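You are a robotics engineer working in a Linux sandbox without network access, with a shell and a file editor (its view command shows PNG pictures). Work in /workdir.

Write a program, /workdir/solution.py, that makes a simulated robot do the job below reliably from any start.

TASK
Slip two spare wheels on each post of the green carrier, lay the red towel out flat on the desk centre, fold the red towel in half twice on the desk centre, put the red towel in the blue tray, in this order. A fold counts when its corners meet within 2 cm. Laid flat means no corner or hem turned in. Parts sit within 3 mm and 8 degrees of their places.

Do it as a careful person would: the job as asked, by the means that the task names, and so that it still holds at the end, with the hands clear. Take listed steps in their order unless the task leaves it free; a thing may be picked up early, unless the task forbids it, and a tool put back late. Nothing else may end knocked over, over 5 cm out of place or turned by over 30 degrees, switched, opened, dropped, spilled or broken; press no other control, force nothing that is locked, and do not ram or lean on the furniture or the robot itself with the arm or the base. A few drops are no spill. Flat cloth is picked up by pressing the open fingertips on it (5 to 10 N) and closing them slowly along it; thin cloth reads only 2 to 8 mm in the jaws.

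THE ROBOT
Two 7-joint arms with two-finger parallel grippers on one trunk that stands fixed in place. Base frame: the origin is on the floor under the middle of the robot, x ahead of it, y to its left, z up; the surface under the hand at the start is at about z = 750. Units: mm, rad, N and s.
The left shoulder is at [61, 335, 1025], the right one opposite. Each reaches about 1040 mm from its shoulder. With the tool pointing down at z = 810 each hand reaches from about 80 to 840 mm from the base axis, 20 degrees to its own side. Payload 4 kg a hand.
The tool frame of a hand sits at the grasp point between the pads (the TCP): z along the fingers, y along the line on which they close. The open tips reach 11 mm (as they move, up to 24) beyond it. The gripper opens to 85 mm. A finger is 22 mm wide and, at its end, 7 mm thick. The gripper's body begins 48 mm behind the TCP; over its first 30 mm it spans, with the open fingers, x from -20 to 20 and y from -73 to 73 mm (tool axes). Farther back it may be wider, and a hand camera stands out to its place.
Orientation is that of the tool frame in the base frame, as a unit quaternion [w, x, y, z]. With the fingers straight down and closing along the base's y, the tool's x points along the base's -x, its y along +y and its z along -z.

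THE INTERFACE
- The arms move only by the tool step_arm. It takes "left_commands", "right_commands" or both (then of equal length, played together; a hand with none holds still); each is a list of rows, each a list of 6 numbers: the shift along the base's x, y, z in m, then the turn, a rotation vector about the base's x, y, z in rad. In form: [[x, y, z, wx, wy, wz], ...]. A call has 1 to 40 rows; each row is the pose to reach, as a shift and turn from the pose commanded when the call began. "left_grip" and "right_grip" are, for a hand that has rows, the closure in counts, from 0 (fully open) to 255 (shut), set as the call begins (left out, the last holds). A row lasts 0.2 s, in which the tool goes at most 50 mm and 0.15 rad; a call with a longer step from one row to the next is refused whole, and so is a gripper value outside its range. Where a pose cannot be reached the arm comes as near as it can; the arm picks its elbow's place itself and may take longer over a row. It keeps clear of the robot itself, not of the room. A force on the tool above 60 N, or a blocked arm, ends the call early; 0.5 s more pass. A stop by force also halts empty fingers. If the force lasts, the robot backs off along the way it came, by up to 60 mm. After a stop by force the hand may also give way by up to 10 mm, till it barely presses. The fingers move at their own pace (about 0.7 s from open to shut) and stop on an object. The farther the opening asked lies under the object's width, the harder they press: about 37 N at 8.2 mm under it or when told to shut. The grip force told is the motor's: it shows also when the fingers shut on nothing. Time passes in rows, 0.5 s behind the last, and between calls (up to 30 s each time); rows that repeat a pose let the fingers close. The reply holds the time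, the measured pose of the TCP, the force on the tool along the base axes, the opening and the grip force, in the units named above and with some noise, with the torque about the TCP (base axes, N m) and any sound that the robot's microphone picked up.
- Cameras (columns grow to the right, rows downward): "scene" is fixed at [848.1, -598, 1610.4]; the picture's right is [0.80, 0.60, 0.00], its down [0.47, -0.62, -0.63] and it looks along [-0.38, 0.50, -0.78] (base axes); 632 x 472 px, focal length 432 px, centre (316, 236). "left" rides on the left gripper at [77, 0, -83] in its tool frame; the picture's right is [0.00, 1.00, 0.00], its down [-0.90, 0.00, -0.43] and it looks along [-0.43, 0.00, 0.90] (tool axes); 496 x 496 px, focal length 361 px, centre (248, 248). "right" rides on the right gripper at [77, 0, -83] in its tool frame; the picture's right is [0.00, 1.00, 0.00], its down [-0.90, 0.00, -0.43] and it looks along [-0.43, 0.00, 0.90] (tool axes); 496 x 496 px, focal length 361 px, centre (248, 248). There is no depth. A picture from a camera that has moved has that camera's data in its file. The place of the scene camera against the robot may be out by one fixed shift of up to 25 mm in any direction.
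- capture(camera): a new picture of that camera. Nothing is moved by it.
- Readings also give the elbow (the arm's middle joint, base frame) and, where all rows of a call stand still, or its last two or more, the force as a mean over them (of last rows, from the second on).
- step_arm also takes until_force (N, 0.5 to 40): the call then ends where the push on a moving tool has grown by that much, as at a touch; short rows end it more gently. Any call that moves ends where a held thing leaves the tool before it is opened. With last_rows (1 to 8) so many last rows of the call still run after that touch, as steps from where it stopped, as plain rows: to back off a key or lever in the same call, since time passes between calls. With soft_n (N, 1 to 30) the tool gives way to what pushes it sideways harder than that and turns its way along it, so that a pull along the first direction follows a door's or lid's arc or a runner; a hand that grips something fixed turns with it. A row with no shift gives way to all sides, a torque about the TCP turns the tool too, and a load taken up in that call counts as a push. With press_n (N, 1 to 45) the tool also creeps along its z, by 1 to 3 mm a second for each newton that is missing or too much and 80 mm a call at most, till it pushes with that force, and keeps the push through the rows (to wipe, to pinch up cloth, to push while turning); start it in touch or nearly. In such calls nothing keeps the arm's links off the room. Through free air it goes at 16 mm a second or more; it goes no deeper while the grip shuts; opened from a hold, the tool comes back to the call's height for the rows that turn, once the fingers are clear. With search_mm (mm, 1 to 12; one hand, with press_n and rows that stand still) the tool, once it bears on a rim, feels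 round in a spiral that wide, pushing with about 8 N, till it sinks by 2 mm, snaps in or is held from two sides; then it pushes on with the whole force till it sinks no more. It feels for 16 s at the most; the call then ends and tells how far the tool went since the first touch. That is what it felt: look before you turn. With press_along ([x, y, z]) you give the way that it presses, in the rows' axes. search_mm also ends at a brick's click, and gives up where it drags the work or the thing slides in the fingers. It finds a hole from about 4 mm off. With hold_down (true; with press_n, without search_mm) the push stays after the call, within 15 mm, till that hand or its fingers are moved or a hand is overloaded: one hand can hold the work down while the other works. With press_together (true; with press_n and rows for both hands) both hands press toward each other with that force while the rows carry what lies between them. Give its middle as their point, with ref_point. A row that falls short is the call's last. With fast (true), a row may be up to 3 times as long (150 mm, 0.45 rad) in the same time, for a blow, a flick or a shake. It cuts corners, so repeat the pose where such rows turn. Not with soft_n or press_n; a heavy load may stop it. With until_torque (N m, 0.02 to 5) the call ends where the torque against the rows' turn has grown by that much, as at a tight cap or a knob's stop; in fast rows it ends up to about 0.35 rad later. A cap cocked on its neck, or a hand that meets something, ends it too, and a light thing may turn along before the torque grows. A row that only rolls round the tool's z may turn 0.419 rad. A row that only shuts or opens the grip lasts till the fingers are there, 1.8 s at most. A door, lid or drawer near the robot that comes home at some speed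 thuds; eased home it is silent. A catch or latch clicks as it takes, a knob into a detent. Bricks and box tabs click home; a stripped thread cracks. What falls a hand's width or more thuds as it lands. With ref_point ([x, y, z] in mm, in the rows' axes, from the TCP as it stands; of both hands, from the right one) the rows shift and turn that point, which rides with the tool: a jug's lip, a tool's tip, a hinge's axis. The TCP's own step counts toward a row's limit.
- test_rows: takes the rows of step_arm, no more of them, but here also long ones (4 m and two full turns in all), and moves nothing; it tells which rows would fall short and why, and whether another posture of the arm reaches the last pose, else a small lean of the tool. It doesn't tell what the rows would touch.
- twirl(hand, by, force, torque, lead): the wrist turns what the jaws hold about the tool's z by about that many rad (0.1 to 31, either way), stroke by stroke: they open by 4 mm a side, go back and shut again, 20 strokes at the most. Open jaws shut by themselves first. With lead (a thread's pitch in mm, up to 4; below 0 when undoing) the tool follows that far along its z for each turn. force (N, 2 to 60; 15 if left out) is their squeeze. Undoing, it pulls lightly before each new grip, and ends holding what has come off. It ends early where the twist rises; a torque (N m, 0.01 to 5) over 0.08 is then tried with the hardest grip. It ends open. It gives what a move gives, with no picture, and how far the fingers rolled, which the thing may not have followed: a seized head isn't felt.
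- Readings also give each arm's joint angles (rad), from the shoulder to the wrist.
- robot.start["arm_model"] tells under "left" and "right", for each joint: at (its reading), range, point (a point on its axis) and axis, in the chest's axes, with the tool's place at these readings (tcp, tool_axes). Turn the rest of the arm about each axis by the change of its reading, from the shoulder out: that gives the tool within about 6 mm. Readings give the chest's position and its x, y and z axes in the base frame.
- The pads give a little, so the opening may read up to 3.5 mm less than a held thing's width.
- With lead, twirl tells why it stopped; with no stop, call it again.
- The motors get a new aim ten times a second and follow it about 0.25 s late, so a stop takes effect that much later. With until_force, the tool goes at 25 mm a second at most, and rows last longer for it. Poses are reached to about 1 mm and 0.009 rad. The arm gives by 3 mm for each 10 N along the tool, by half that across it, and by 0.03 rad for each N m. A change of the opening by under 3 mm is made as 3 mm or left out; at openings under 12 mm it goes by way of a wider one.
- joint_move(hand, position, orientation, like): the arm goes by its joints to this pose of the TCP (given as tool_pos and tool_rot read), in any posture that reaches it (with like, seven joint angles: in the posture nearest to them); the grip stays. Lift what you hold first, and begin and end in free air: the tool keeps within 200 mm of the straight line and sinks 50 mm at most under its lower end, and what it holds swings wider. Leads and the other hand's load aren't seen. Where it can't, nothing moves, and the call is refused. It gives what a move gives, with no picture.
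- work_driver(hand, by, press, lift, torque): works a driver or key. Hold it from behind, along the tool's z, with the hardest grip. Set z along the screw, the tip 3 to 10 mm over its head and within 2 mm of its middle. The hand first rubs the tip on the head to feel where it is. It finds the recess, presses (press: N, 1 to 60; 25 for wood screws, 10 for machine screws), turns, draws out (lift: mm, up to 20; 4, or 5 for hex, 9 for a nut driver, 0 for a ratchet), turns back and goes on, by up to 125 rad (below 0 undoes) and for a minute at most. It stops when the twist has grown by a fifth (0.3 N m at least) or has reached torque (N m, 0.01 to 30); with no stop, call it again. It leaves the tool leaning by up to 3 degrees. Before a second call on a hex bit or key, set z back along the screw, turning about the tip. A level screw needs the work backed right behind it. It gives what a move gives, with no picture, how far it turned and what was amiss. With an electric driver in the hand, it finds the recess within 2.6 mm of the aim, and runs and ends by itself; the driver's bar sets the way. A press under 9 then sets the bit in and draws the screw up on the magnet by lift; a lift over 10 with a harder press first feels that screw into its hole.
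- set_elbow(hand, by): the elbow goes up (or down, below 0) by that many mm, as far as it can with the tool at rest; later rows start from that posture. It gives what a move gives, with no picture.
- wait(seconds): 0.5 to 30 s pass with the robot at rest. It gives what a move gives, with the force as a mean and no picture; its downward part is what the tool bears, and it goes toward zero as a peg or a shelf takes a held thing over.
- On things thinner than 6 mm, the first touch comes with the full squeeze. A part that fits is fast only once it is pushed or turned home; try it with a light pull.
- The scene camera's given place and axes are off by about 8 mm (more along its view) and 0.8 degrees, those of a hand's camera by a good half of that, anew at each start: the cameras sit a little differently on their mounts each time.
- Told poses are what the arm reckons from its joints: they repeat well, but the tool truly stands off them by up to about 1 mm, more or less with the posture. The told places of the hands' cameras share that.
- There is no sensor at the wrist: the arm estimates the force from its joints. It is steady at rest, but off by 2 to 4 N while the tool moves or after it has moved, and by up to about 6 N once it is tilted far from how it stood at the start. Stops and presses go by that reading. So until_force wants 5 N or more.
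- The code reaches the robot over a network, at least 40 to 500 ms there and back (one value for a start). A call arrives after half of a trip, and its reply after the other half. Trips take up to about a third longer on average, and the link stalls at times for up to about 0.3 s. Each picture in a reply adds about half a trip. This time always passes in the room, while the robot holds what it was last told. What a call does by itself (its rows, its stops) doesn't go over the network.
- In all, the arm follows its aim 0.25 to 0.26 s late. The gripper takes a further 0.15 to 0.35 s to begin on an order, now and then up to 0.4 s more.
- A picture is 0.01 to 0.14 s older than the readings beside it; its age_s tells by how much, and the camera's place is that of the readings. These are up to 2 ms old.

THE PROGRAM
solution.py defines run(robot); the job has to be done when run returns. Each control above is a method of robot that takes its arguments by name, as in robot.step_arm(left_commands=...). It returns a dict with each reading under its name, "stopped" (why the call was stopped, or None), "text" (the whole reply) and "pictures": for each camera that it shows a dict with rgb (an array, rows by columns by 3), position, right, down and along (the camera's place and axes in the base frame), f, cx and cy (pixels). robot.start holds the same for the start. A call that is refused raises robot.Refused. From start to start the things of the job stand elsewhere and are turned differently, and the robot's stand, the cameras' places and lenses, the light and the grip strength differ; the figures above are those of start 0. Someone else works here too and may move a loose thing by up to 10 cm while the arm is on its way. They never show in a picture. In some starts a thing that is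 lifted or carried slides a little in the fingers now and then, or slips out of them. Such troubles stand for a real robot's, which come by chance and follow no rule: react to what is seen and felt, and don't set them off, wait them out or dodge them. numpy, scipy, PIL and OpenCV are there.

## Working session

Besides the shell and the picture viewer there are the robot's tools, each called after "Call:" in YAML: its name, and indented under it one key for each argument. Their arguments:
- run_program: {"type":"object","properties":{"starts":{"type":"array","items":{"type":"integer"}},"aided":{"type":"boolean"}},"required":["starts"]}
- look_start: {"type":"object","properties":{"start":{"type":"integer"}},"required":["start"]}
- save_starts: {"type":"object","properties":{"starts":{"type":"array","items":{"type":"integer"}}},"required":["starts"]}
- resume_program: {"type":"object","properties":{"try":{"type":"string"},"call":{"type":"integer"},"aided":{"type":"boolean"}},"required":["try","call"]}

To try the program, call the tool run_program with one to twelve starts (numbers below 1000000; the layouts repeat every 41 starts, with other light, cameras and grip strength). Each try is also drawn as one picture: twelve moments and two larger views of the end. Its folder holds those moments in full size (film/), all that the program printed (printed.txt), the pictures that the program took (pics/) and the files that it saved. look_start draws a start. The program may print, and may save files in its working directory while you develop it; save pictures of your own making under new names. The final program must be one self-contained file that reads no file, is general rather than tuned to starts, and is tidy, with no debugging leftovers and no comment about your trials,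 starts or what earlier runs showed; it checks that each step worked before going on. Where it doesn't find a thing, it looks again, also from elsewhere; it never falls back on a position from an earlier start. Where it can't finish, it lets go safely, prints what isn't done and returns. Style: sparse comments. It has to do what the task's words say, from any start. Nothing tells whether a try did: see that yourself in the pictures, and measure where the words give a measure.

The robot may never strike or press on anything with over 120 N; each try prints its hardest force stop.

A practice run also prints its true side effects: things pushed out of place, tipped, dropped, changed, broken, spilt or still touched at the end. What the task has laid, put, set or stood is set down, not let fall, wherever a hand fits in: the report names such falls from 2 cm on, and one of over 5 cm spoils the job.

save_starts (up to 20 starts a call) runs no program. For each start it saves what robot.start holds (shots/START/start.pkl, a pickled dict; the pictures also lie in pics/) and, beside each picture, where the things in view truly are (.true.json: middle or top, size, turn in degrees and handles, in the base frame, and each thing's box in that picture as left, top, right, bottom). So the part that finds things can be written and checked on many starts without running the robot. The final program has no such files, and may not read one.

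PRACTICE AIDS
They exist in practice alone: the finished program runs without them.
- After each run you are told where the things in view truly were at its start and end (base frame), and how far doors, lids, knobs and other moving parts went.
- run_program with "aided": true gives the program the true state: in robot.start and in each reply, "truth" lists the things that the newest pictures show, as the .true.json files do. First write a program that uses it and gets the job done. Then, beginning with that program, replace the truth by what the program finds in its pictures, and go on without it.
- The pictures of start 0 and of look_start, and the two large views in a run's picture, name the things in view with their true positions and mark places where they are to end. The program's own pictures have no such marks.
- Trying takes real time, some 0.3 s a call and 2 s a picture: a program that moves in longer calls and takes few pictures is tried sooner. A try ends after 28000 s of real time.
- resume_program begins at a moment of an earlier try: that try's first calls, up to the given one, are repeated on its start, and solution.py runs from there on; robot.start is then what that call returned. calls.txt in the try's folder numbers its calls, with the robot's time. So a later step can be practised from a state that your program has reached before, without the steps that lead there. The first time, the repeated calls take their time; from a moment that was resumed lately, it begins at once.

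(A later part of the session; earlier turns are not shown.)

Call:
run_program:
  starts: [91,92,93,94,95,96,97,98,99,100,101,102]
  aided: true

```text
start 91: the program ran to its end; ended at 853 s after 477 calls; force stops 0; side effects: none; picture: runs/064_start91/film.png
truly, at the start (base frame, mm): green wheel carrier middle [640.0, -365.0, 789.0], turned -90.0 degrees; white-rimmed spare wheel middle [461.0, -278.0, 767.0], turned -160.0 degrees; white-rimmed spare wheel middle [476.0, -356.0, 768.0], turned -103.0 degrees; white-rimmed spare wheel middle [560.0, -296.0, 768.0], turned 11.0 degrees; white-rimmed spare wheel middle [568.0, -422.0, 768.0], turned 84.0 degrees; red towel middle [615.0, 38.0, 770.0], its own corners [[614.0, 59.0, 753.0], [543.0, -52.0, 760.0], [749.0, 36.0, 753.0], [520.0, 137.0, 762.0]], 28% lying open; desk centre top [615.0, -40.0, 750.0], turned -90.0 degrees; pit tray top [551.0, 281.0, 754.0], turned -95.0 degrees; small plywood board middle [565.0, -365.0, 753.0], turned -90.0 degrees; wheel nut middle [715.0, -465.0, 780.0], turned -70.0 degrees; wheel nut middle [715.0, -510.0, 780.0], turned -120.0 degrees; hub carrier middle [718.0, -464.0, 766.0], turned -70.0 degrees; hub carrier middle [717.0, -511.0, 766.0], turned -120.0 degrees; drive shaft middle [778.0, -390.0, 753.0], turned -94.0 degrees; drive shaft middle [800.0, -390.0, 753.0], turned -84.0 degrees; tester switch middle [790.0, -540.0, 780.0], slid to 0.0 (shut 0.0, open 10.0)
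truly, at the end (base frame, mm): green wheel carrier middle [639.0, -366.0, 789.0], turned -90.0 degrees; white-rimmed spare wheel middle [639.0, -326.0, 802.0], turned -168.0 degrees; white-rimmed spare wheel middle [639.0, -406.0, 802.0], turned -111.0 degrees; white-rimmed spare wheel middle [639.0, -326.0, 778.0], turned -43.0 degrees; white-rimmed spare wheel middle [639.0, -406.0, 778.0], turned 84.0 degrees; red towel middle [556.0, 282.0, 766.0], its own corners [[652.0, 333.0, 757.0], [655.0, 328.0, 780.0], [657.0, 341.0, 770.0], [656.0, 338.0, 764.0]], 26% lying open; desk centre top [615.0, -40.0, 750.0], turned -90.0 degrees; pit tray top [551.0, 281.0, 754.0], turned -95.0 degrees; small plywood board middle [565.0, -365.0, 753.0], turned -90.0 degrees; blue tray middle [551.0, 281.0, 765.0], turned -95.0 degrees; instruction sheet middle [535.0, 700.0, 750.0], its own corners [[423.0, 763.0, 750.0], [438.0, 615.0, 750.0], [647.0, 637.0, 750.0], [632.0, 785.0, 750.0]], 100% lying open; hub carrier middle [718.0, -464.0, 766.0], turned -70.0 degrees; hub carrier middle [717.0, -511.0, 766.0], turned -120.0 degrees
truly, parts that move: tester switch slides from 0 (shut) to 10 (open) mm: 0 at the start, 0 to 0 on the way, 0 at the end; shock absorber rod slides from 0 (shut) to 11 (open) mm: -0 at the start, -0 to -0 on the way, -0 at the end; parts scale tare button slides from 0 (shut) to 2 (open) mm: -0 at the start, -0 to -0 on the way, -0 at the end; right suspension arm turns from 0 (shut) to 22 (open) degrees: -0 at the start, -0 to -0 on the way, -0 at the end

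start 92: the program ran to its end; ended at 729 s after 414 calls; force stops 0; side effects: none; picture: runs/064_start92/film.png
truly, at the start (base frame, mm): green wheel carrier middle [730.0, -283.0, 789.0], turned -98.0 degrees; white-rimmed spare wheel middle [578.0, -213.0, 768.0], turned 69.0 degrees; white-rimmed spare wheel middle [572.0, -332.0, 768.0], turned 162.0 degrees; white-rimmed spare wheel middle [652.0, -217.0, 768.0], turned 81.0 degrees; white-rimmed spare wheel middle [650.0, -315.0, 768.0], turned -98.0 degrees; red towel middle [718.0, 65.0, 773.0], its own corners [[699.0, 120.0, 753.0], [621.0, 9.0, 755.0], [796.0, 54.0, 753.0], [655.0, 170.0, 753.0]], 24% lying open; desk centre top [715.0, 60.0, 750.0], turned -90.0 degrees; pit tray top [642.0, 421.0, 754.0], turned -89.0 degrees
truly, at the end (base frame, mm): green wheel carrier middle [730.0, -283.0, 789.0], turned -98.0 degrees; white-rimmed spare wheel middle [736.0, -244.0, 802.0], turned 63.0 degrees; white-rimmed spare wheel middle [725.0, -323.0, 802.0], turned 163.0 degrees; white-rimmed spare wheel middle [736.0, -244.0, 778.0], turned 77.0 degrees; white-rimmed spare wheel middle [725.0, -323.0, 778.0], turned -99.0 degrees; red towel middle [639.0, 418.0, 769.0], its own corners [[733.0, 482.0, 767.0], [725.0, 481.0, 762.0], [721.0, 477.0, 757.0], [724.0, 477.0, 781.0]], 25% lying open; desk centre top [715.0, 60.0, 750.0], turned -90.0 degrees; pit tray top [642.0, 421.0, 754.0], turned -89.0 degrees; blue tray middle [642.0, 421.0, 765.0], turned -89.0 degrees; small plywood board middle [656.0, -273.0, 753.0], turned -98.0 degrees
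truly, parts that move: shock absorber rod slides from 0 (shut) to 11 (open) mm: -0 at the start, -0 to -0 on the way, -0 at the end; tester knob turns from 0 (shut) to 135 (open) degrees: 45 at the start, 45 to 45 on the way, 45 at the end; right suspension arm turns from 0 (shut) to 22 (open) degrees: -0 at the start, -0 to -0 on the way, -0 at the end; parts scale tare button slides from 0 (shut) to 2 (open) mm: -0 at the start, -0 to -0 on the way, -0 at the end

start 93: the program ran to its end; ended at 2509 s after 1207 calls; force stops 0; side effects: none; picture: runs/064_start93/film.png
truly, at the start (base frame, mm): green wheel carrier middle [769.0, -214.0, 788.0], turned 79.0 degrees; white-rimmed spare wheel middle [561.0, -197.0, 768.0], turned -163.0 degrees; white-rimmed spare wheel middle [622.0, -340.0, 768.0], turned 87.0 degrees; white-rimmed spare wheel middle [545.0, -314.0, 766.0], turned -134.0 degrees; white-rimmed spare wheel middle [710.0, -351.0, 767.0], turned -69.0 degrees; red towel middle [713.0, 117.0, 769.0], its own corners [[699.0, 169.0, 753.0], [611.0, 73.0, 757.0], [826.0, 41.0, 753.0], [675.0, 247.0, 773.0]], 27% lying open; desk centre top [715.0, 60.0, 750.0], turned -90.0 degrees; pit tray top [650.0, 399.0, 754.0], turned -87.0 degrees; small plywood board middle [665.0, -265.0, 753.0], turned -90.0 degrees
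truly, at the end (base frame, mm): green wheel carrier middle [770.0, -213.0, 788.0], turned 79.0 degrees; white-rimmed spare wheel middle [778.0, -173.0, 800.0], turned -166.0 degrees; white-rimmed spare wheel middle [778.0, -174.0, 776.0], turned 101.0 degrees; white-rimmed spare wheel middle [763.0, -252.0, 802.0], turned -131.0 degrees; white-rimmed spare wheel middle [762.0, -252.0, 778.0], turned -56.0 degrees; red towel middle [658.0, 390.0, 767.0], its own corners [[750.0, 460.0, 768.0], [746.0, 457.0, 762.0], [744.0, 450.0, 757.0], [749.0, 443.0, 777.0]], 27% lying open; desk centre top [715.0, 60.0, 750.0], turned -90.0 degrees; pit tray top [650.0, 399.0, 754.0], turned -87.0 degrees; blue tray middle [650.0, 399.0, 765.0], turned -87.0 degrees
truly, parts that move: shock absorber rod slides from 0 (shut) to 11 (open) mm: -0 at the start, -0 to -0 on the way, -0 at the end; right suspension arm turns from 0 (shut) to 22 (open) degrees: -0 at the start, -0 to -0 on the way, -0 at the end; pinion shaft turns from 0 (shut) to 360 (open) degrees: -0 at the start, -0 to -0 on the way, -0 at the end; parts scale tare button slides from 0 (shut) to 2 (open) mm: -0 at the start, -0 to -0 on the way, -0 at the end; crown gear turns from 0 (shut) to 360 (open) degrees: -0 at the start, -0 to -0 on the way, -0 at the end

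start 94: the program ran to its end; ended at 1262 s after 624 calls; force stops 0; side effects: none; picture: runs/064_start94/film.png
truly, at the start (base frame, mm): green wheel carrier middle [663.0, -210.0, 788.0], turned -113.0 degrees; white-rimmed spare wheel middle [449.0, -178.0, 766.0], turned 155.0 degrees; white-rimmed spare wheel middle [462.0, -277.0, 768.0], turned 83.0 degrees; white-rimmed spare wheel middle [563.0, -189.0, 768.0], turned 41.0 degrees; white-rimmed spare wheel middle [555.0, -304.0, 768.0], turned -96.0 degrees; red towel middle [605.0, 78.0, 769.0], its own corners [[599.0, 122.0, 753.0], [493.0, 63.0, 760.0], [683.0, -40.0, 753.0], [662.0, 216.0, 753.0]], 32% lying open; pit tray top [554.0, 423.0, 754.0], turned -86.0 degrees; small plywood board middle [559.0, -262.0, 753.0], turned -96.0 degrees; wheel nut middle [715.0, -365.0, 780.0], turned -70.0 degrees; wheel nut middle [715.0, -410.0, 780.0], turned -120.0 degrees; hub carrier middle [718.0, -364.0, 766.0], turned -70.0 degrees; hub carrier middle [717.0, -412.0, 766.0], turned -120.0 degrees
truly, at the end (base frame, mm): green wheel carrier middle [664.0, -210.0, 787.0], turned -113.0 degrees; white-rimmed spare wheel middle [680.0, -172.0, 799.0], turned 148.0 degrees; white-rimmed spare wheel middle [648.0, -246.0, 802.0], turned 83.0 degrees; white-rimmed spare wheel middle [648.0, -246.0, 778.0], turned 22.0 degrees; white-rimmed spare wheel middle [680.0, -174.0, 775.0], turned -65.0 degrees; red towel middle [549.0, 425.0, 769.0], its own corners [[640.0, 491.0, 768.0], [636.0, 489.0, 763.0], [636.0, 485.0, 757.0], [639.0, 482.0, 778.0]], 25% lying open; desk centre top [615.0, 60.0, 750.0], turned -90.0 degrees; pit tray top [554.0, 423.0, 754.0], turned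 -86.0 degrees; blue tray middle [554.0, 423.0, 765.0], turned -86.0 degrees; small plywood board middle [560.0, -262.0, 753.0], turned -96.0 degrees; model shock absorber middle [717.0, -465.0, 757.0], turned -90.0 degrees; model shock absorber middle [717.0, -500.0, 757.0], turned -90.0 degrees; hub carrier middle [717.0, -412.0, 766.0], turned -120.0 degrees; hub carrier middle [718.0, -364.0, 766.0], turned -70.0 degrees
truly, parts that move: tester knob turns from 0 (shut) to 135 (open) degrees: 45 at the start, 45 to 45 on the way, 45 at the end; shock absorber rod slides from 0 (shut) to 11 (open) mm: -0 at the start, -0 to -0 on the way, -0 at the end; right suspension arm turns from 0 (shut) to 22 (open) degrees: -0 at the start, -0 to -0 on the way, -0 at the end; pinion shaft turns from 0 (shut) to 360 (open) degrees: -0 at the start, -0 to -0 on the way, -0 at the end; crown gear turns from 0 (shut) to 360 (open) degrees: -0 at the start, -0 to -0 on the way, -0 at the end; parts scale tare button slides from 0 (shut) to 2 (open) mm: -0 at the start, -0 to -0 on the way, -0 at the end

start 95: the program ran to its end; ended at 447 s after 259 calls; force stops 0; side effects: none; picture: runs/064_start95/film.png
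truly, at the start (base frame, mm): green wheel carrier middle [769.0, -297.0, 788.0], turned 112.0 degrees; white-rimmed spare wheel middle [567.0, -321.0, 767.0], turned -154.0 degrees; white-rimmed spare wheel middle [611.0, -387.0, 768.0], turned -84.0 degrees; white-rimmed spare wheel middle [680.0, -295.0, 768.0], turned -84.0 degrees; white-rimmed spare wheel middle [700.0, -425.0, 766.0], turned 30.0 degrees; red towel middle [754.0, -16.0, 768.0], its own corners [[733.0, 6.0, 753.0], [670.0, -90.0, 756.0], [893.0, -48.0, 753.0], [710.0, 134.0, 753.0]], 34% lying open; desk centre top [715.0, -40.0, 750.0], turned -90.0 degrees; pit tray top [647.0, 303.0, 754.0], turned -89.0 degrees; blue tray middle [647.0, 303.0, 765.0], turned -89.0 degrees; small plywood board middle [684.0, -337.0, 753.0], turned -84.0 degrees
truly, at the end (base frame, mm): green wheel carrier middle [769.0, -296.0, 788.0], turned 112.0 degrees; white-rimmed spare wheel middle [754.0, -258.0, 801.0], turned -150.0 degrees; white-rimmed spare wheel middle [785.0, -332.0, 801.0], turned -78.0 degrees; white-rimmed spare wheel middle [784.0, -333.0, 777.0], turned -90.0 degrees; white-rimmed spare wheel middle [753.0, -259.0, 777.0], turned 46.0 degrees; red towel middle [651.0, 301.0, 769.0], its own corners [[742.0, 355.0, 757.0], [733.0, 353.0, 776.0], [745.0, 359.0, 769.0], [743.0, 356.0, 763.0]], 24% lying open; desk centre top [715.0, -40.0, 750.0], turned -90.0 degrees; pit tray top [647.0, 303.0, 754.0], turned -89.0 degrees; blue tray middle [647.0, 303.0, 765.0], turned -89.0 degrees; small plywood board middle [684.0, -337.0, 753.0], turned -84.0 degrees; instruction sheet middle [635.0, 700.0, 750.0], its own corners [[523.0, 762.0, 750.0], [538.0, 615.0, 750.0], [747.0, 637.0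, 750.0], [732.0, 784.0, 750.0]], 100% lying open
truly, parts that move: tester switch slides from 0 (shut) to 10 (open) mm: 0 at the start, 0 to 0 on the way, 0 at the end; tester knob turns from 0 (shut) to 135 (open) degrees: 45 at the start, 45 to 45 on the way, 45 at the end; shock absorber rod slides from 0 (shut) to 11 (open) mm: -0 at the start, -0 to -0 on the way, -0 at the end; right suspension arm turns from 0 (shut) to 22 (open) degrees: -0 at the start, -0 to -0 on the way, -0 at the end; parts scale tare button slides from 0 (shut) to 2 (open) mm: -0 at the start, -0 to -0 on the way, -0 at the end

start 96: the program ran to its end; ended at 705 s after 381 calls; force stops 0; side effects: none; picture: runs/064_start96/film.png
truly, at the start (base frame, mm): green wheel carrier middle [609.0, -335.0, 789.0], turned -88.0 degrees; white-rimmed spare wheel middle [419.0, -287.0, 767.0], turned 102.0 degrees; white-rimmed spare wheel middle [465.0, -424.0, 767.0], turned -58.0 degrees; white-rimmed spare wheel middle [533.0, -295.0, 768.0], turned -88.0 degrees; white-rimmed spare wheel middle [536.0, -379.0, 768.0], turned -88.0 degrees; red towel middle [526.0, -107.0, 774.0], its own corners [[524.0, -92.0, 753.0], [466.0, -201.0, 759.0], [598.0, -111.0, 781.0], [421.0, 4.0, 753.0]], 27% lying open; desk centre top [565.0, -40.0, 750.0], turned -90.0 degrees; pit tray top [495.0, 305.0, 754.0], turned -93.0 degrees; small plywood board middle [534.0, -337.0, 753.0], turned -88.0 degrees; wheel nut middle [665.0, -465.0, 780.0], turned -70.0 degrees; wheel nut middle [665.0, -510.0, 780.0], turned -120.0 degrees; hub carrier middle [668.0, -464.0, 766.0], turned -70.0 degrees; hub carrier middle [667.0, -511.0, 766.0], turned -120.0 degrees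; model shock absorber middle [667.0, -565.0, 757.0], turned -90.0 degrees; shock absorber rod middle [692.0, -565.0, 757.0], slid to -0.0 (shut 0.0, open 11.0); drive shaft middle [728.0, -390.0, 753.0], turned -94.0 degrees
truly, at the end (base frame, mm): green wheel carrier middle [610.0, -335.0, 789.0], turned -88.0 degrees; white-rimmed spare wheel middle [611.0, -375.0, 802.0], turned 90.0 degrees; white-rimmed spare wheel middle [611.0, -375.0, 778.0], turned -49.0 degrees; white-rimmed spare wheel middle [609.0, -295.0, 778.0], turned -89.0 degrees; white-rimmed spare wheel middle [609.0, -295.0, 802.0], turned -79.0 degrees; red towel middle [497.0, 298.0, 766.0], its own corners [[588.0, 352.0, 775.0], [595.0, 353.0, 757.0], [594.0, 356.0, 764.0], [593.0, 358.0, 772.0]], 26% lying open; desk centre top [565.0, -40.0, 750.0], turned -90.0 degrees; pit tray top [495.0, 305.0, 754.0], turned -93.0 degrees; small plywood board middle [535.0, -337.0, 753.0], turned -88.0 degrees; blue tray middle [495.0, 305.0, 765.0], turned -93.0 degrees; instruction sheet middle [485.0, 700.0, 750.0], its own corners [[373.0, 763.0, 750.0], [388.0, 615.0, 750.0], [597.0, 637.0, 750.0], [582.0, 785.0, 750.0]], 100% lying open; parts scale tare button middle [679.0, 545.0, 769.0], slid to -0.0 (shut 0.0, open 2.0); 3 mm silver hex key middle [712.0, 359.0, 751.0], turned -10.0 degrees
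truly, parts that move: shock absorber rod slides from 0 (shut) to 11 (open) mm: -0 at the start, -0 to -0 on the way, -0 at the end; parts scale tare button slides from 0 (shut) to 2 (open) mm: -0 at the start, -0 to -0 on the way, -0 at the end; right suspension arm turns from 0 (shut) to 22 (open) degrees: -0 at the start, -0 to -0 on the way, -0 at the end

start 97: the program ran to its end; ended at 1182 s after 576 calls; force stops 1, the hardest at 60 N; side effects: none; picture: runs/064_start97/film.png
truly, at the start (base frame, mm): green wheel carrier middle [675.0, -245.0, 787.0], turned -176.0 degrees; white-rimmed spare wheel middle [493.0, -205.0, 768.0], turned 81.0 degrees; white-rimmed spare wheel middle [466.0, -285.0, 768.0], turned -139.0 degrees; white-rimmed spare wheel middle [565.0, -173.0, 768.0], turned -90.0 degrees; white-rimmed spare wheel middle [550.0, -301.0, 767.0], turned 27.0 degrees; red towel middle [662.0, 90.0, 769.0], its own corners [[650.0, 129.0, 753.0], [571.0, 28.0, 753.0], [760.0, 6.0, 753.0], [652.0, 234.0, 753.0]], 30% lying open; desk centre top [615.0, 110.0, 750.0], turned -90.0 degrees; pit tray top [546.0, 437.0, 754.0], turned -92.0 degrees; small plywood board middle [565.0, -215.0, 753.0], turned -90.0 degrees; blue tray middle [546.0, 437.0, 765.0], turned -92.0 degrees; wheel nut middle [715.0, -315.0, 780.0], turned -70.0 degrees
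truly, at the end (base frame, mm): green wheel carrier middle [676.0, -244.0, 787.0], turned -170.0 degrees; white-rimmed spare wheel middle [638.0, -251.0, 802.0], turned 72.0 degrees; white-rimmed spare wheel middle [716.0, -237.0, 798.0], turned -138.0 degrees; white-rimmed spare wheel middle [637.0, -251.0, 778.0], turned -92.0 degrees; white-rimmed spare wheel middle [715.0, -236.0, 774.0], turned 34.0 degrees; red towel middle [547.0, 435.0, 768.0], its own corners [[642.0, 478.0, 773.0], [634.0, 488.0, 757.0], [642.0, 488.0, 762.0], [647.0, 487.0, 768.0]], 24% lying open; desk centre top [615.0, 110.0, 750.0], turned -90.0 degrees; pit tray top [546.0, 437.0, 754.0], turned -92.0 degrees; blue tray middle [546.0, 437.0, 765.0], turned -92.0 degrees; model shock absorber middle [717.0, -450.0, 757.0], turned -90.0 degrees; model shock absorber middle [717.0, -415.0, 757.0], turned -90.0 degrees; small plywood board middle [564.0, -216.0, 753.0], turned -90.0 degrees; hub carrier middle [717.0, -362.0, 766.0], turned -120.0 degrees
truly, parts that move: shock absorber rod slides from 0 (shut) to 11 (open) mm: -0 at the start, -0 to -0 on the way, -0 at the end; tester switch slides from 0 (shut) to 10 (open) mm: 0 at the start, 0 to 0 on the way, 0 at the end; right suspension arm turns from 0 (shut) to 22 (open) degrees: -0 at the start, -0 to -0 on the way, -0 at the end; parts scale tare button slides from 0 (shut) to 2 (open) mm: -0 at the start, -0 to -0 on the way, -0 at the end

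start 98: the program ran to its end; ended at 746 s after 391 calls; force stops 0; side effects: none; picture: runs/064_start98/film.png
truly, at the start (base frame, mm): green wheel carrier middle [752.0, -170.0, 789.0], turned -80.0 degrees; white-rimmed spare wheel middle [594.0, -154.0, 768.0], turned -80.0 degrees; white-rimmed spare wheel middle [613.0, -248.0, 768.0], turned 47.0 degrees; white-rimmed spare wheel middle [671.0, -141.0, 768.0], turned -80.0 degrees; white-rimmed spare wheel middle [685.0, -224.0, 768.0], turned -80.0 degrees; red towel middle [703.0, 147.0, 767.0], its own corners [[679.0, 179.0, 753.0], [599.0, 86.0, 756.0], [817.0, 55.0, 753.0], [756.0, 318.0, 753.0]], 36% lying open; desk centre top [715.0, 110.0, 750.0], turned -90.0 degrees; pit tray top [650.0, 422.0, 754.0], turned -87.0 degrees; small plywood board middle [678.0, -182.0, 753.0], turned -80.0 degrees
truly, at the end (base frame, mm): green wheel carrier middle [752.0, -170.0, 789.0], turned -80.0 degrees; white-rimmed spare wheel middle [759.0, -209.0, 802.0], turned -89.0 degrees; white-rimmed spare wheel middle [746.0, -130.0, 802.0], turned 63.0 degrees; white-rimmed spare wheel middle [759.0, -209.0, 778.0], turned -89.0 degrees; white-rimmed spare wheel middle [745.0, -130.0, 778.0], turned -73.0 degrees; red towel middle [649.0, 416.0, 767.0], its own corners [[738.0, 461.0, 774.0], [736.0, 473.0, 758.0], [740.0, 471.0, 764.0], [741.0, 472.0, 770.0]], 25% lying open; desk centre top [715.0, 110.0, 750.0], turned -90.0 degrees; pit tray top [650.0, 422.0, 754.0], turned -87.0 degrees; blue tray middle [650.0, 422.0, 765.0], turned -87.0 degrees
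truly, parts that move: tester switch slides from 0 (shut) to 10 (open) mm: 0 at the start, 0 to 0 on the way, 0 at the end; shock absorber rod slides from 0 (shut) to 11 (open) mm: -0 at the start, -0 to -0 on the way, -0 at the end; right suspension arm turns from 0 (shut) to 22 (open) degrees: -0 at the start, -0 to -0 on the way, -0 at the end; parts scale tare button slides from 0 (shut) to 2 (open) mm: -0 at the start, -0 to -0 on the way, -0 at the end

start 99: the program ran to its end; ended at 885 s after 432 calls; force stops 0; side effects: none; picture: runs/064_start99/film.png
truly, at the start (base frame, mm): green wheel carrier middle [738.0, -264.0, 789.0], turned -89.0 degrees; white-rimmed spare wheel middle [556.0, -266.0, 768.0], turned -11.0 degrees; white-rimmed spare wheel middle [586.0, -349.0, 768.0], turned 177.0 degrees; white-rimmed spare wheel middle [670.0, -234.0, 768.0], turned 4.0 degrees; white-rimmed spare wheel middle [664.0, -307.0, 768.0], turned -89.0 degrees; red towel middle [731.0, 33.0, 769.0], its own corners [[712.0, 57.0, 753.0], [637.0, -39.0, 756.0], [836.0, 14.0, 753.0], [696.0, 174.0, 753.0]], 29% lying open; desk centre top [715.0, 60.0, 750.0], turned -90.0 degrees; pit tray top [653.0, 320.0, 754.0], turned -91.0 degrees; small plywood board middle [663.0, -265.0, 753.0], turned -89.0 degrees; blue tray middle [653.0, 320.0, 765.0], turned -91.0 degrees
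truly, at the end (base frame, mm): green wheel carrier middle [738.0, -264.0, 789.0], turned -89.0 degrees; white-rimmed spare wheel middle [738.0, -224.0, 802.0], turned -10.0 degrees; white-rimmed spare wheel middle [739.0, -303.0, 802.0], turned -179.0 degrees; white-rimmed spare wheel middle [738.0, -224.0, 778.0], turned 5.0 degrees; white-rimmed spare wheel middle [739.0, -304.0, 778.0], turned -109.0 degrees; red towel middle [662.0, 317.0, 768.0], its own corners [[755.0, 372.0, 757.0], [749.0, 362.0, 778.0], [759.0, 371.0, 770.0], [753.0, 373.0, 764.0]], 25% lying open; desk centre top [715.0, 60.0, 750.0], turned -90.0 degrees; pit tray top [653.0, 320.0, 754.0], turned -91.0 degrees; blue tray middle [653.0, 320.0, 765.0], turned -91.0 degrees
truly, parts that move: shock absorber rod slides from 0 (shut) to 11 (open) mm: -0 at the start, -0 to -0 on the way, -0 at the end; right suspension arm turns from 0 (shut) to 22 (open) degrees: -0 at the start, -0 to -0 on the way, -0 at the end; tester knob turns from 0 (shut) to 135 (open) degrees: 45 at the start, 45 to 45 on the way, 45 at the end

start 100: the program ran to its end; ended at 878 s after 455 calls; force stops 0; side effects: none; picture: runs/064_start100/film.png
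truly, at the start (base frame, mm): green wheel carrier middle [713.0, -185.0, 788.0], turned -111.0 degrees; white-rimmed spare wheel middle [507.0, -128.0, 767.0], turned 71.0 degrees; white-rimmed spare wheel middle [495.0, -266.0, 766.0], turned 12.0 degrees; white-rimmed spare wheel middle [615.0, -173.0, 768.0], turned -90.0 degrees; white-rimmed spare wheel middle [615.0, -257.0, 768.0], turned -90.0 degrees; red towel middle [725.0, 73.0, 770.0], its own corners [[714.0, 119.0, 753.0], [620.0, 29.0, 756.0], [845.0, 0.0, 753.0], [695.0, 206.0, 776.0]], 28% lying open; desk centre top [665.0, 110.0, 750.0], turned -90.0 degrees; pit tray top [600.0, 435.0, 754.0], turned -94.0 degrees; small plywood board middle [615.0, -215.0, 753.0], turned -90.0 degrees; wheel nut middle [765.0, -315.0, 780.0], turned -70.0 degrees; wheel nut middle [765.0, -360.0, 780.0], turned -120.0 degrees; hub carrier middle [768.0, -314.0, 766.0], turned -70.0 degrees; hub carrier middle [767.0, -362.0, 766.0], turned -120.0 degrees; drive shaft middle [828.0, -240.0, 753.0], turned -94.0 degrees
truly, at the end (base frame, mm): green wheel carrier middle [714.0, -184.0, 788.0], turned -111.0 degrees; white-rimmed spare wheel middle [699.0, -220.0, 802.0], turned 56.0 degrees; white-rimmed spare wheel middle [728.0, -146.0, 800.0], turned 18.0 degrees; white-rimmed spare wheel middle [699.0, -221.0, 778.0], turned -96.0 degrees; white-rimmed spare wheel middle [728.0, -146.0, 776.0], turned -82.0 degrees; red towel middle [603.0, 425.0, 766.0], its own corners [[696.0, 467.0, 774.0], [703.0, 471.0, 757.0], [703.0, 475.0, 763.0], [706.0, 477.0, 771.0]], 26% lying open; desk centre top [665.0, 110.0, 750.0], turned -90.0 degrees; pit tray top [600.0, 435.0, 754.0], turned -94.0 degrees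; blue tray middle [600.0, 435.0, 765.0], turned -94.0 degrees
truly, parts that move: right suspension arm turns from 0 (shut) to 22 (open) degrees: -0 at the start, -0 to -0 on the way, -0 at the end; parts scale tare button slides from 0 (shut) to 2 (open) mm: -0 at the start, -0 to -0 on the way, -0 at the end; pinion shaft turns from 0 (shut) to 360 (open) degrees: -0 at the start, -0 to -0 on the way, -0 at the end; crown gear turns from 0 (shut) to 360 (open) degrees: -0 at the start, -0 to -0 on the way, -0 at the end

start 101: the program ran to its end; ended at 910 s after 502 calls; force stops 0; side effects: none; picture: runs/064_start101/film.png
truly, at the start (base frame, mm): green wheel carrier middle [724.0, -284.0, 787.0], turned -63.0 degrees; white-rimmed spare wheel middle [534.0, -290.0, 768.0], turned 77.0 degrees; white-rimmed spare wheel middle [537.0, -357.0, 768.0], turned -90.0 degrees; white-rimmed spare wheel middle [615.0, -273.0, 768.0], turned -90.0 degrees; white-rimmed spare wheel middle [611.0, -394.0, 768.0], turned 167.0 degrees; red towel middle [718.0, -9.0, 769.0], its own corners [[714.0, 24.0, 753.0], [604.0, -32.0, 756.0], [787.0, -124.0, 753.0], [735.0, 128.0, 768.0]], 28% lying open; desk centre top [665.0, 10.0, 750.0], turned -90.0 degrees; pit tray top [610.0, 321.0, 754.0], turned -91.0 degrees; blue tray middle [610.0, 321.0, 765.0], turned -91.0 degrees; small plywood board middle [615.0, -315.0, 753.0], turned -90.0 degrees
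truly, at the end (base frame, mm): green wheel carrier middle [724.0, -284.0, 787.0], turned -63.0 degrees; white-rimmed spare wheel middle [742.0, -319.0, 799.0], turned 33.0 degrees; white-rimmed spare wheel middle [706.0, -248.0, 801.0], turned -80.0 degrees; white-rimmed spare wheel middle [741.0, -319.0, 775.0], turned -95.0 degrees; white-rimmed spare wheel middle [706.0, -248.0, 777.0], turned -180.0 degrees; red towel middle [614.0, 319.0, 768.0], its own corners [[709.0, 371.0, 757.0], [705.0, 372.0, 775.0], [709.0, 375.0, 769.0], [709.0, 371.0, 763.0]], 24% lying open; desk centre top [665.0, 10.0, 750.0], turned -90.0 degrees; pit tray top [610.0, 321.0, 754.0], turned -91.0 degrees; blue tray middle [610.0, 321.0, 765.0], turned -91.0 degrees; small plywood board middle [615.0, -315.0, 753.0], turned -90.0 degrees
truly, parts that move: shock absorber rod slides from 0 (shut) to 11 (open) mm: -0 at the start, -0 to -0 on the way, -0 at the end; right suspension arm turns from 0 (shut) to 22 (open) degrees: -0 at the start, -0 to -0 on the way, -0 at the end; parts scale tare button slides from 0 (shut) to 2 (open) mm: -0 at the start, -0 to -0 on the way, -0 at the end

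start 102: the program ran to its end; ended at 1283 s after 700 calls; force stops 0; side effects: none; picture: runs/064_start102/film.png
truly, at the start (base frame, mm): green wheel carrier middle [590.0, -365.0, 789.0], turned -90.0 degrees; white-rimmed spare wheel middle [437.0, -273.0, 766.0], turned 27.0 degrees; white-rimmed spare wheel middle [435.0, -361.0, 768.0], turned -163.0 degrees; white-rimmed spare wheel middle [515.0, -323.0, 768.0], turned -90.0 degrees; white-rimmed spare wheel middle [515.0, -407.0, 768.0], turned -90.0 degrees; red towel middle [555.0, -120.0, 774.0], its own corners [[547.0, -73.0, 753.0], [459.0, -168.0, 759.0], [641.0, -149.0, 753.0], [499.0, -20.0, 753.0]], 23% lying open; desk centre top [565.0, -40.0, 750.0], turned -90.0 degrees; pit tray top [506.0, 293.0, 754.0], turned -88.0 degrees; small plywood board middle [515.0, -365.0, 753.0], turned -90.0 degrees; wheel nut middle [665.0, -465.0, 780.0], turned -70.0 degrees; wheel nut middle [665.0, -510.0, 780.0], turned -120.0 degrees; hub carrier middle [668.0, -464.0, 766.0], turned -70.0 degrees; hub carrier middle [667.0, -512.0, 766.0], turned -120.0 degrees; blue tray middle [506.0, 293.0, 765.0], turned -88.0 degrees; model shock absorber middle [666.0, -565.0, 757.0], turned -90.0 degrees; drive shaft middle [728.0, -390.0, 753.0], turned -94.0 degrees
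truly, at the end (base frame, mm): green wheel carrier middle [590.0, -365.0, 789.0], turned -90.0 degrees; white-rimmed spare wheel middle [590.0, -405.0, 802.0], turned 10.0 degrees; white-rimmed spare wheel middle [590.0, -325.0, 778.0], turned -158.0 degrees; white-rimmed spare wheel middle [590.0, -404.0, 778.0], turned -99.0 degrees; white-rimmed spare wheel middle [590.0, -325.0, 802.0], turned -80.0 degrees; red towel middle [510.0, 288.0, 766.0], its own corners [[599.0, 337.0, 774.0], [605.0, 345.0, 757.0], [604.0, 348.0, 763.0], [604.0, 351.0, 771.0]], 26% lying open; desk centre top [565.0, -40.0, 750.0], turned -90.0 degrees; pit tray top [506.0, 293.0, 754.0], turned -88.0 degrees; small plywood board middle [515.0, -365.0, 753.0], turned -90.0 degrees; blue tray middle [506.0, 293.0, 765.0], turned -88.0 degrees; instruction sheet middle [485.0, 700.0, 750.0], its own corners [[373.0, 763.0, 750.0], [388.0, 615.0, 750.0], [597.0, 637.0, 750.0], [582.0, 784.0, 750.0]], 100% lying open; hub carrier middle [668.0, -464.0, 766.0], turned -70.0 degrees; hub carrier middle [667.0, -512.0, 766.0], turned -120.0 degrees; parts scale tare button middle [679.0, 545.0, 769.0], slid to -0.0 (shut 0.0, open 2.0); 3 mm silver hex key middle [712.0, 359.0, 751.0], turned -10.0 degrees
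truly, parts that move: parts scale tare button slides from 0 (shut) to 2 (open) mm: -0 at the start, -0 to -0 on the way, -0 at the end; shock absorber rod slides from 0 (shut) to 11 (open) mm: -0 at the start, -0 to -0 on the way, -0 at the end; right suspension arm turns from 0 (shut) to 22 (open) degrees: -0 at the start, -0 to -0 on the way, -0 at the end; crown gear turns from 0 (shut) to 360 (open) degrees: -0 at the start, -0 to -0 on the way, -0 at the end
```

```bash
cd /workdir; cp solution.py /tmp/solution_064.py; cat dev/s.sh; bash dev/s.sh 064 2>&1 | cut -c1-220 | head -120; cat runs/064_*/printed.txt | head
```

```text
python dev/sum.py "$@" | sed -E 's/(at|inside|thick|roll|extra|release|high): //g; s/L2,L3,top //' | awk '/^ +\{/{printf "%s", $0; next} {print}' | cut -c1-190 | uniq -w 50
== 91  rounds 22
   f1 target [-3,11] source [-1,13] jaws 4 4 dims [192,194,281,282]  gap [ 4. 13.]
   second_fold False jaws 5 9 rounds 22
   f1 target [-1,7] source [-4,13] jaws 6 4 dims [196,195,283,283]  gap [ 2. 12.]
   seco MAX 16 jaws 7 10 [[-1,6],[6,8],[2,-8]] z [3,8,12,24] dims [191,183,137,146]  gap [15. 10.]
   stow MAX 13 jaws 17 [[1,5],[12,5],[9,-5]] z [8,12,17,40] dims [199,185,128,103] rounds 2222
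   f1 target [-1,4] source [2,12] jaws 4 5 dims [187,188,281,281]  gap [ 4. 12.]
   seco MAX 15 jaws 6 8 [[2,4],[0,9],[0,-6]] z [3,10,16,31] dims [199,199,131,145]  gap [13. 12.]
   stow MAX 13 jaws 16 [[4,5],[4,9],[3,-5]] z [7,14,20,30] dims [189,199,129,139]  gap [12.]  in tray [99. 73.] 
== 92  rounds 222
   f1 target [3,6] source [4,10] jaws 4 4 dims [187,186,278,278]  gap [ 4. 10.]
   seco MAX 18 jaws 7 9 [[4,6],[9,11],[5,-6]] z [3,9,15,30] dims [191,201,132,146]  gap [16. 11.] rounds 22222
   f1 target [2,9] source [2,12] jaws 4 4 dims [197,196,280,281]  gap [3. 9.]
   seco MAX 13 jaws 6 9 [[3,10],[8,9],[0,-1]] z [3,8,13,27] dims [185,187,138,141]  gap [11.  7.]
   stow MAX 12 jaws 21 [[4,3],[12,3],[3,-1]] z [7,12,17,31] dims [198,178,147,125]  gap [11.]  in tray [104.  79.] 
== 93  rounds 222
   f1 target [3,6] source [6,12] jaws 5 4 dims [199,199,279,282]  gap [ 5. 16.]
   seco MAX 20 jaws 6 9 [[1,8],[5,10],[2,-10]] z [3,8,14,28] dims [203,201,133,148]  gap [19. 11.] : fold let go : fold let go rounds 2222222l222222
   f1 target [5,6] source [6,11] jaws 4 4 dims [199,200,280,281]  gap [ 5. 14.]
   seco MAX 21 jaws 6 8 [[4,7],[5,11],[3,-10]] z [3,8,14,30] dims [196,200,133,149]  gap [21.  9.] rounds 222
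   f1 target [3,8] source [7,17] jaws 4 4 dims [186,185,280,284]  gap [ 7. 21.] rounds 2222
   f1 target [2,10] source [-6,10] jaws 4 4 dims [197,195,280,280]  gap [ 6. 11.]
   seco MAX 22 jaws 8 8 [[5,9],[11,19],[7,3]] z [3,8,12,26] dims [197,198,132,148]  gap [14. 15.]
   stow MAX 31 jaws 18 [[3,22],[14,27],[10,29]] z [7,7,7,31] dims [202,200,133,104] rounds l222r22
   f1 target [4,12] source [6,12] jaws 4 4 dims [198,197,279,281]  gap [ 5. 16.]
   seco MAX 22 jaws 6 8 [[3,12],[6,14],[6,-8]] z [3,7,14,30] dims [206,201,130,148]  gap [22. 15.] : fold let go rounds 22222222
   f1 target [2,8] source [-6,11] jaws 4 4 dims [197,195,280,283]  gap [ 4. 12.]
   seco MAX 19 jaws 7 9 [[4,8],[7,10],[2,-8]] z [3,7,12,29] dims [203,201,129,149]  gap [17.  8.]
   stow MAX 17 jaws 16 [[2,7],[6,10],[5,-7]] z [7,12,18,27] dims [199,195,135,149]  gap [16.]  in tray [107.  89.] 
== 94  rounds 22222ll22
   f1 target [-1,9] source [4,12] jaws 4 5 dims [189,186,280,281]  gap [ 3. 14.]
   seco MAX 19 jaws 7 6 [[0,9],[1,11],[-8,-6]] z [3,9,15,21] dims [193,197,132,147]  gap [17.  7.] : fold let go : fold let go rounds 2222l2222222
   f1 target [-4,4] source [-3,13] jaws 4 5 dims [196,196,283,281]  gap [ 6. 12.]
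   seco MAX 11 jaws 7 11 [[-2,5],[1,4],[-2,-6]] z [3,8,13,28] dims [186,189,137,142]  gap [8. 5.]
   stow MAX 9 jaws 21 [[0,4],[4,5],[3,-4]] z [7,13,18,28] dims [192,173,134,124]  gap [9.]  in tray [104.  71.] 
== 95  rounds 22
   f1 target [-1,14] source [9,16] jaws 4 4 dims [185,185,279,287]  gap [ 5. 20.]
   seco MAX 17 jaws 6 9 [[-1,14],[1,17],[-9,5]] z [3,8,13,28] dims [198,197,132,144]  gap [14. 10.]
   stow MAX 13 jaws 16 [[1,1],[3,4],[-9,-2]] z [7,13,19,26] dims [193,194,136,120]  gap [14.]  in tray [104.  74.] 
== 96  rounds 222
   f1 target [-2,5] source [2,13] jaws 4 4 dims [198,200,281,280]  gap [ 6. 13.]
   seco MAX 20 jaws 6 8 [[-2,5],[0,9],[-3,-11]] z [3,9,15,30] dims [181,193,136,145]  gap [17.  9.] rounds 222
   f1 target [-5,6] source [4,12] jaws 4 4 dims [186,187,280,279]  gap [ 8. 14.]
   seco MAX 11 jaws 7 9 [[-5,7],[-4,8],[-7,-3]] z [3,12,19,21] dims [195,196,134,146]  gap [12.  6.]
   stow MAX 8 jaws 18 [[-1,3],[-2,5],[-7,-1]] z [7,14,22,25] dims [191,193,129,139]  gap [9.]  in tray [99. 81.] 
== 97  rounds 22
   f1 target [-4,7] source [7,14] jaws 4 4 dims [186,185,279,281]  gap [10. 16.]
   seco MAX 20 jaws 13 9 [[-3,7],[1,4],[-9,-12]] z [3,11,19,23] dims [196,199,135,143]  gap [21. 14.] rounds 222l22
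   f1 target [-1,6] source [3,11] jaws 4 4 dims [187,186,278,282]  gap [ 3. 13.]
   seco MAX 17 jaws 6 9 [[0,6],[3,10],[2,-7]] z [3,10,16,30] dims [198,197,135,146]  gap [14.  8.]
   stow MAX 14 jaws 18 [[3,-3],[8,-1],[5,-13]] z [7,13,19,26] dims [189,201,135,102] rounds l222
   f1 target [2,10] source [3,10] jaws 4 4 dims [187,185,278,281]  gap [ 2. 14.]
   seco MAX 11 jaws 7 9 [[2,9],[6,9],[1,-1]] z [3,8,14,21] dims [197,195,132,144]  gap [11.  6.]
   stow MAX 13 jaws 16 [[8,0],[13,0],[9,-10]] z [7,12,18,23] dims [191,189,137,122]  gap [9.]  in tray [105.  77.] 
== 98  rounds 2
   f1 target [5,7] source [4,9] jaws 4 4 dims [198,199,279,281]  gap [ 3. 11.]
  SHORT 361.6 ['right  the arm would meet the other arm; short by 5.0 mm and 0.0 rad)']
   seco MAX 20 jaws 6 8 [[3,8],[6,11],[5,-10]] z [3,8,14,28] dims [204,201,128,146]  gap [19.  9.] rounds 2222
   f1 target [0,7] source [2,12] jaws 4 4 dims [186,184,278,280]  gap [4. 9.]
   seco MAX 18 jaws 7 8 [[2,8],[2,18],[-1,4]] z [3,8,14,23] dims [190,200,131,149]  gap [14. 14.]
   stow MAX 12 jaws 16 [[4,-2],[5,-1],[3,-12]] z [8,14,20,24] dims [183,199,134,136]  gap [11.]  in tray [104.  89.] 
== 99  rounds 2222
   f1 target [3,9] source [-1,11] jaws 4 5 dims [197,198,281,281]  gap [ 2. 11.]
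   seco MAX 16 jaws 7 10 [[3,8],[7,8],[2,-7]] z [3,8,12,28] dims [180,199,135,144] rounds 2222
   f1 target [-2,9] source [8,12] jaws 4 4 dims [186,183,279,281]  gap [ 3. 16.]
   seco MAX 17 jaws 6 9 [[1,9],[5,8],[-4,-6]] z [3,10,16,25] dims [198,198,134,146]  gap [15.  8.]
   stow MAX 13 jaws 18 [[-2,1],[4,-1],[-5,-10]] z [7,14,20,28] dims [188,200,136,122]  gap [10.]  in tray [108.  73.] 
== 100  rounds 22
   f1 target [-2,6] source [7,16] jaws 5 4 dims [183,184,279,281]  gap [ 3. 20.]
   seco MAX 10 jaws 7 9 [[-2,8],[7,4],[-1,-1]] z [3,9,17,30] dims [197,199,137,132]  gap [4. 8.]
   stow MAX 15 jaws 18 [[-1,3],[9,1],[-5,-6]] z [7,15,19,30] dims [199,202,140,135]  gap [15.] rounds l22222
   f1 target [-2,6] source [8,19] jaws 4 5 dims [185,183,278,282]  gap [ 4. 19.]
   seco MAX 14 jaws 7 10 [[0,8],[4,13],[-2,0]] z [3,9,15,25] dims [196,194,132,149]  gap [12.  8.]
   stow MAX 14 jaws 19 [[0,4],[2,6],[-6,-5]] z [7,13,21,24] dims [194,197,139,142]  gap [14.]  in tray [105.  85.] 
== 101  rounds 22
   f1 target [0,7] source [7,18] jaws 4 4 dims [185,184,280,286]  gap [ 4. 19.]
   seco MAX 15 jaws 6 8 [[-1,8],[3,10],[-2,-4]] z [3,8,15,26] dims [198,197,134,148]  gap [11. 12.]
   stow False jaws 14 rounds 22r222
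   first_fold False jaws 4 3 rounds 222
   f1 target [-1,8] source [5,14] jaws 4 4 dims [185,187,280,282]  gap [ 4. 17.]
   seco MAX 13 jaws 6 8 [[1,8],[0,13],[-3,2]] z [3,9,15,27] dims [197,198,133,145]  gap [ 8. 12.]
   stow MAX 5 jaws 16 [[0,0],[0,4],[-4,1]] z [7,13,19,25] dims [191,191,138,118]  gap [5.]  in tray [104.  71.] 
== 102  rounds 22
   f1 target [-7,4] source [-4,16] jaws 4 4 dims [187,186,280,281]  gap [10. 12.]
   seco MAX 14 jaws 7 9 [[-7,5],[-3,4],[3,-5]] z [3,9,16,27] dims [192,203,136,139]  gap [14. 12.]
   stow MAX 9 jaws 19 [[-1,-2],[4,-5],[7,-5]] z [7,13,19,24] dims [191,198,138,111] rounds 22222
   f1 target [-8,8] source [-2,12] jaws 5 4 dims [195,195,281,283]  gap [12. 11.]
   seco MAX 20 jaws 12 8 [[-6,10],[1,10],[-4,-9]] z [3,8,12,29] dims [181,185,137,147] rounds 2222
   f1 target [0,7] source [4,12] jaws 4 4 dims [198,199,280,277]  gap [ 3. 11.]
   seco MAX 18 jaws 7 8 [[-1,7],[1,9],[0,-9]] z [3,8,17,30] dims [184,192,138,146]  gap [17. 11.]
  SHORT 1034.8 ['left  the arm would meet the other arm; short by 10.0 mm and 0.01 rad)'] rounds 2222
   first_fold False jaws 4 3 rounds 2
   f1 target [0,6] source [3,10] jaws 4 4 dims [186,187,278,281]  gap [ 4. 12.]
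   seco MAX 17 jaws 7 8 [[0,6],[1,11],[-4,-5]] z [3,8,14,24] dims [197,197,133,149]  gap [16.  9.]
   stow MAX 15 jaws 17 [[-1,3],[-1,6],[-6,-8]] z [7,13,21,24] dims [192,197,136,147]  gap [16.]  in tray [103.  87.] 
```

```bash
cd /workdir; grep -n -i "stop" runs/064_start97/log.txt | cut -c1-200; grep -H "  stop" runs/064_*/log.txt | grep -v "grown\|touch" | cut -c1-220 | head -30
```

```text
30:  stop 79.8 stopped in row 10 (right hand): the held thing left the tool; the commanded pose is now the measured one
31:down 21.32 [-1.0, 1.3, 4.7] stopped in row 10 (right hand): the held thing left the tool; the commanded pose is now the measured one
38:  stop 98.4 stopped in row 4 (right hand): the force on the tool changed by as much as was asked; the commanded pose now l
112:  stop 270.0 stopped in row 6 (right hand): the force on the tool changed by as much as was asked; the commanded pose now l
127:  stop 313.0 stopped in row 11 (right hand): the force on the tool changed by as much as was asked; the commanded pose now 
219:  stop 456.1 stopped in row 17 (left hand): the arm was blocked; the commanded pose is now the measured one
220:  stop 458.0 stopped in row 2 (left hand): the arm was blocked; the commanded pose is now the measured one
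221:  stop 459.6 stopped in row 2 (left hand): the arm was blocked; the commanded pose is now the measured one
222:  stop 462.2 stopped in row 3 (left hand): the force on the tool changed by as much as was asked; the commanded pose now li
237:  stop 505.3 stopped in row 3 (left hand): the force on the tool changed by as much as was asked; the commanded pose now li
278:  stop 635.6 stopped in row 17 (right hand): the force on the tool changed by as much as was asked; the commanded pose now 
284:  stop 644.0 stopped in row 6 (right hand): the held thing left the tool; the commanded pose is now the measured one
294:  stop 679.0 stopped in row 12 (left hand): the force on the tool changed by as much as was asked; the commanded pose now l
384:  stop 832.0 stopped in row 8 (left hand): the force on the tool changed by as much as was asked; the commanded pose now li
401:  stop 866.9 stopped in row 6 (left hand): the force on the tool changed by as much as was asked; the commanded pose now li
417:  stop 916.3 stopped in row 15 (right hand): the force on the tool passed its limit at 60 N (the readings are from after th
430:  stop 960.9 stopped in row 19 (right hand): the force on the tool changed by as much as was asked; the commanded pose now 
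445:  stop 1003.8 stopped in row 11 (right hand): the force on the tool changed by as much as was asked; the commanded pose now 
534:  stop 1152.8 stopped in row 8 (left hand): the force on the tool changed by as much as was asked; the commanded pose now li
runs/064_start100/log.txt:  stop 74.1 stopped in row 14 (right hand): the force on the tool changed by as much as was asked; the commanded pose now 
runs/064_start100/log.txt:  stop 228.7 stopped in row 7 (left hand): the force on the tool changed by as much as was asked; the commanded pose now li
runs/064_start100/log.txt:  stop 269.7 stopped in row 12 (right hand): the force on the tool changed by as much as was asked; the commanded pose now 
runs/064_start100/log.txt:  stop 395.4 stopped in row 6 (left hand): the force on the tool changed by as much as was asked; the commanded pose now li
runs/064_start100/log.txt:  stop 422.9 stopped in row 8 (left hand): the force on the tool changed by as much as was asked; the commanded pose now li
runs/064_start100/log.txt:  stop 461.9 stopped in row 6 (left hand): the force on the tool changed by as much as was asked; the commanded pose now li
runs/064_start100/log.txt:  stop 517.2 stopped in row 10 (left hand): the force on the tool changed by as much as was asked; the commanded pose now l
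runs/064_start100/log.txt:  stop 648.5 stopped in row 11 (right hand): the force on the tool changed by as much as was asked; the commanded pose now 
runs/064_start100/log.txt:  stop 691.1 stopped in row 11 (left hand): the force on the tool changed by as much as was asked; the commanded pose now l
runs/064_start101/log.txt:  stop 62.6 stopped in row 14 (right hand): the force on the tool changed by as much as was asked; the commanded pose now 
runs/064_start101/log.txt:  stop 208.2 stopped in row 5 (right hand): the force on the tool changed by as much as was asked; the commanded pose now l
runs/064_start101/log.txt:  stop 246.5 stopped in row 12 (right hand): the force on the tool changed by as much as was asked; the commanded pose now 
runs/064_start101/log.txt:  stop 351.8 stopped in row 6 (left hand): the force on the tool changed by as much as was asked; the commanded pose now li
runs/064_start101/log.txt:  stop 397.9 stopped in row 16 (left hand): the held thing left the tool; the commanded pose is now the measured one
runs/064_start101/log.txt:  stop 424.4 stopped in row 6 (right hand): the force on the tool changed by as much as was asked; the commanded pose now l
runs/064_start101/log.txt:  stop 435.8 stopped in row 17 (left hand): the held thing left the tool; the commanded pose is now the measured one
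runs/064_start101/log.txt:  stop 513.8 stopped in row 8 (right hand): the force on the tool changed by as much as was asked; the commanded pose now l
runs/064_start101/log.txt:  stop 555.1 stopped in row 8 (left hand): the force on the tool changed by as much as was asked; the commanded pose now li
runs/064_start101/log.txt:  stop 596.6 stopped in row 13 (right hand): the force on the tool changed by as much as was asked; the commanded pose now 
runs/064_start101/log.txt:  stop 668.8 stopped in row 9 (left hand): the held thing left the tool; the commanded pose is now the measured one
runs/064_start101/log.txt:  stop 706.0 stopped in row 5 (right hand): the force on the tool changed by as much as was asked; the commanded pose now l
runs/064_start101/log.txt:  stop 747.1 stopped in row 12 (left hand): the force on the tool changed by as much as was asked; the commanded pose now l
runs/064_start101/log.txt:  stop 884.5 stopped in row 8 (left hand): the force on the tool changed by as much as was asked; the commanded pose now li
runs/064_start102/log.txt:  stop 189.9 stopped in row 6 (right hand): the force on the tool changed by as much as was asked; the commanded pose now l
runs/064_start102/log.txt:  stop 204.7 stopped in row 6 (left hand): the force on the tool changed by as much as was asked; the commanded pose now li
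runs/064_start102/log.txt:  stop 242.7 stopped in row 11 (right hand): the force on the tool changed by as much as was asked; the commanded pose now 
runs/064_start102/log.txt:  stop 376.2 stopped in row 8 (left hand): the force on the tool changed by as much as was asked; the commanded pose now li
runs/064_start102/log.txt:  stop 407.9 stopped in row 6 (right hand): the force on the tool changed by as much as was asked; the commanded pose now l
runs/064_start102/log.txt:  stop 423.1 stopped in row 5 (right hand): the force on the tool changed by as much as was asked; the commanded pose now l
runs/064_start102/log.txt:  stop 476.4 stopped in row 6 (left hand): the force on the tool changed by as much as was asked; the commanded pose now li
```

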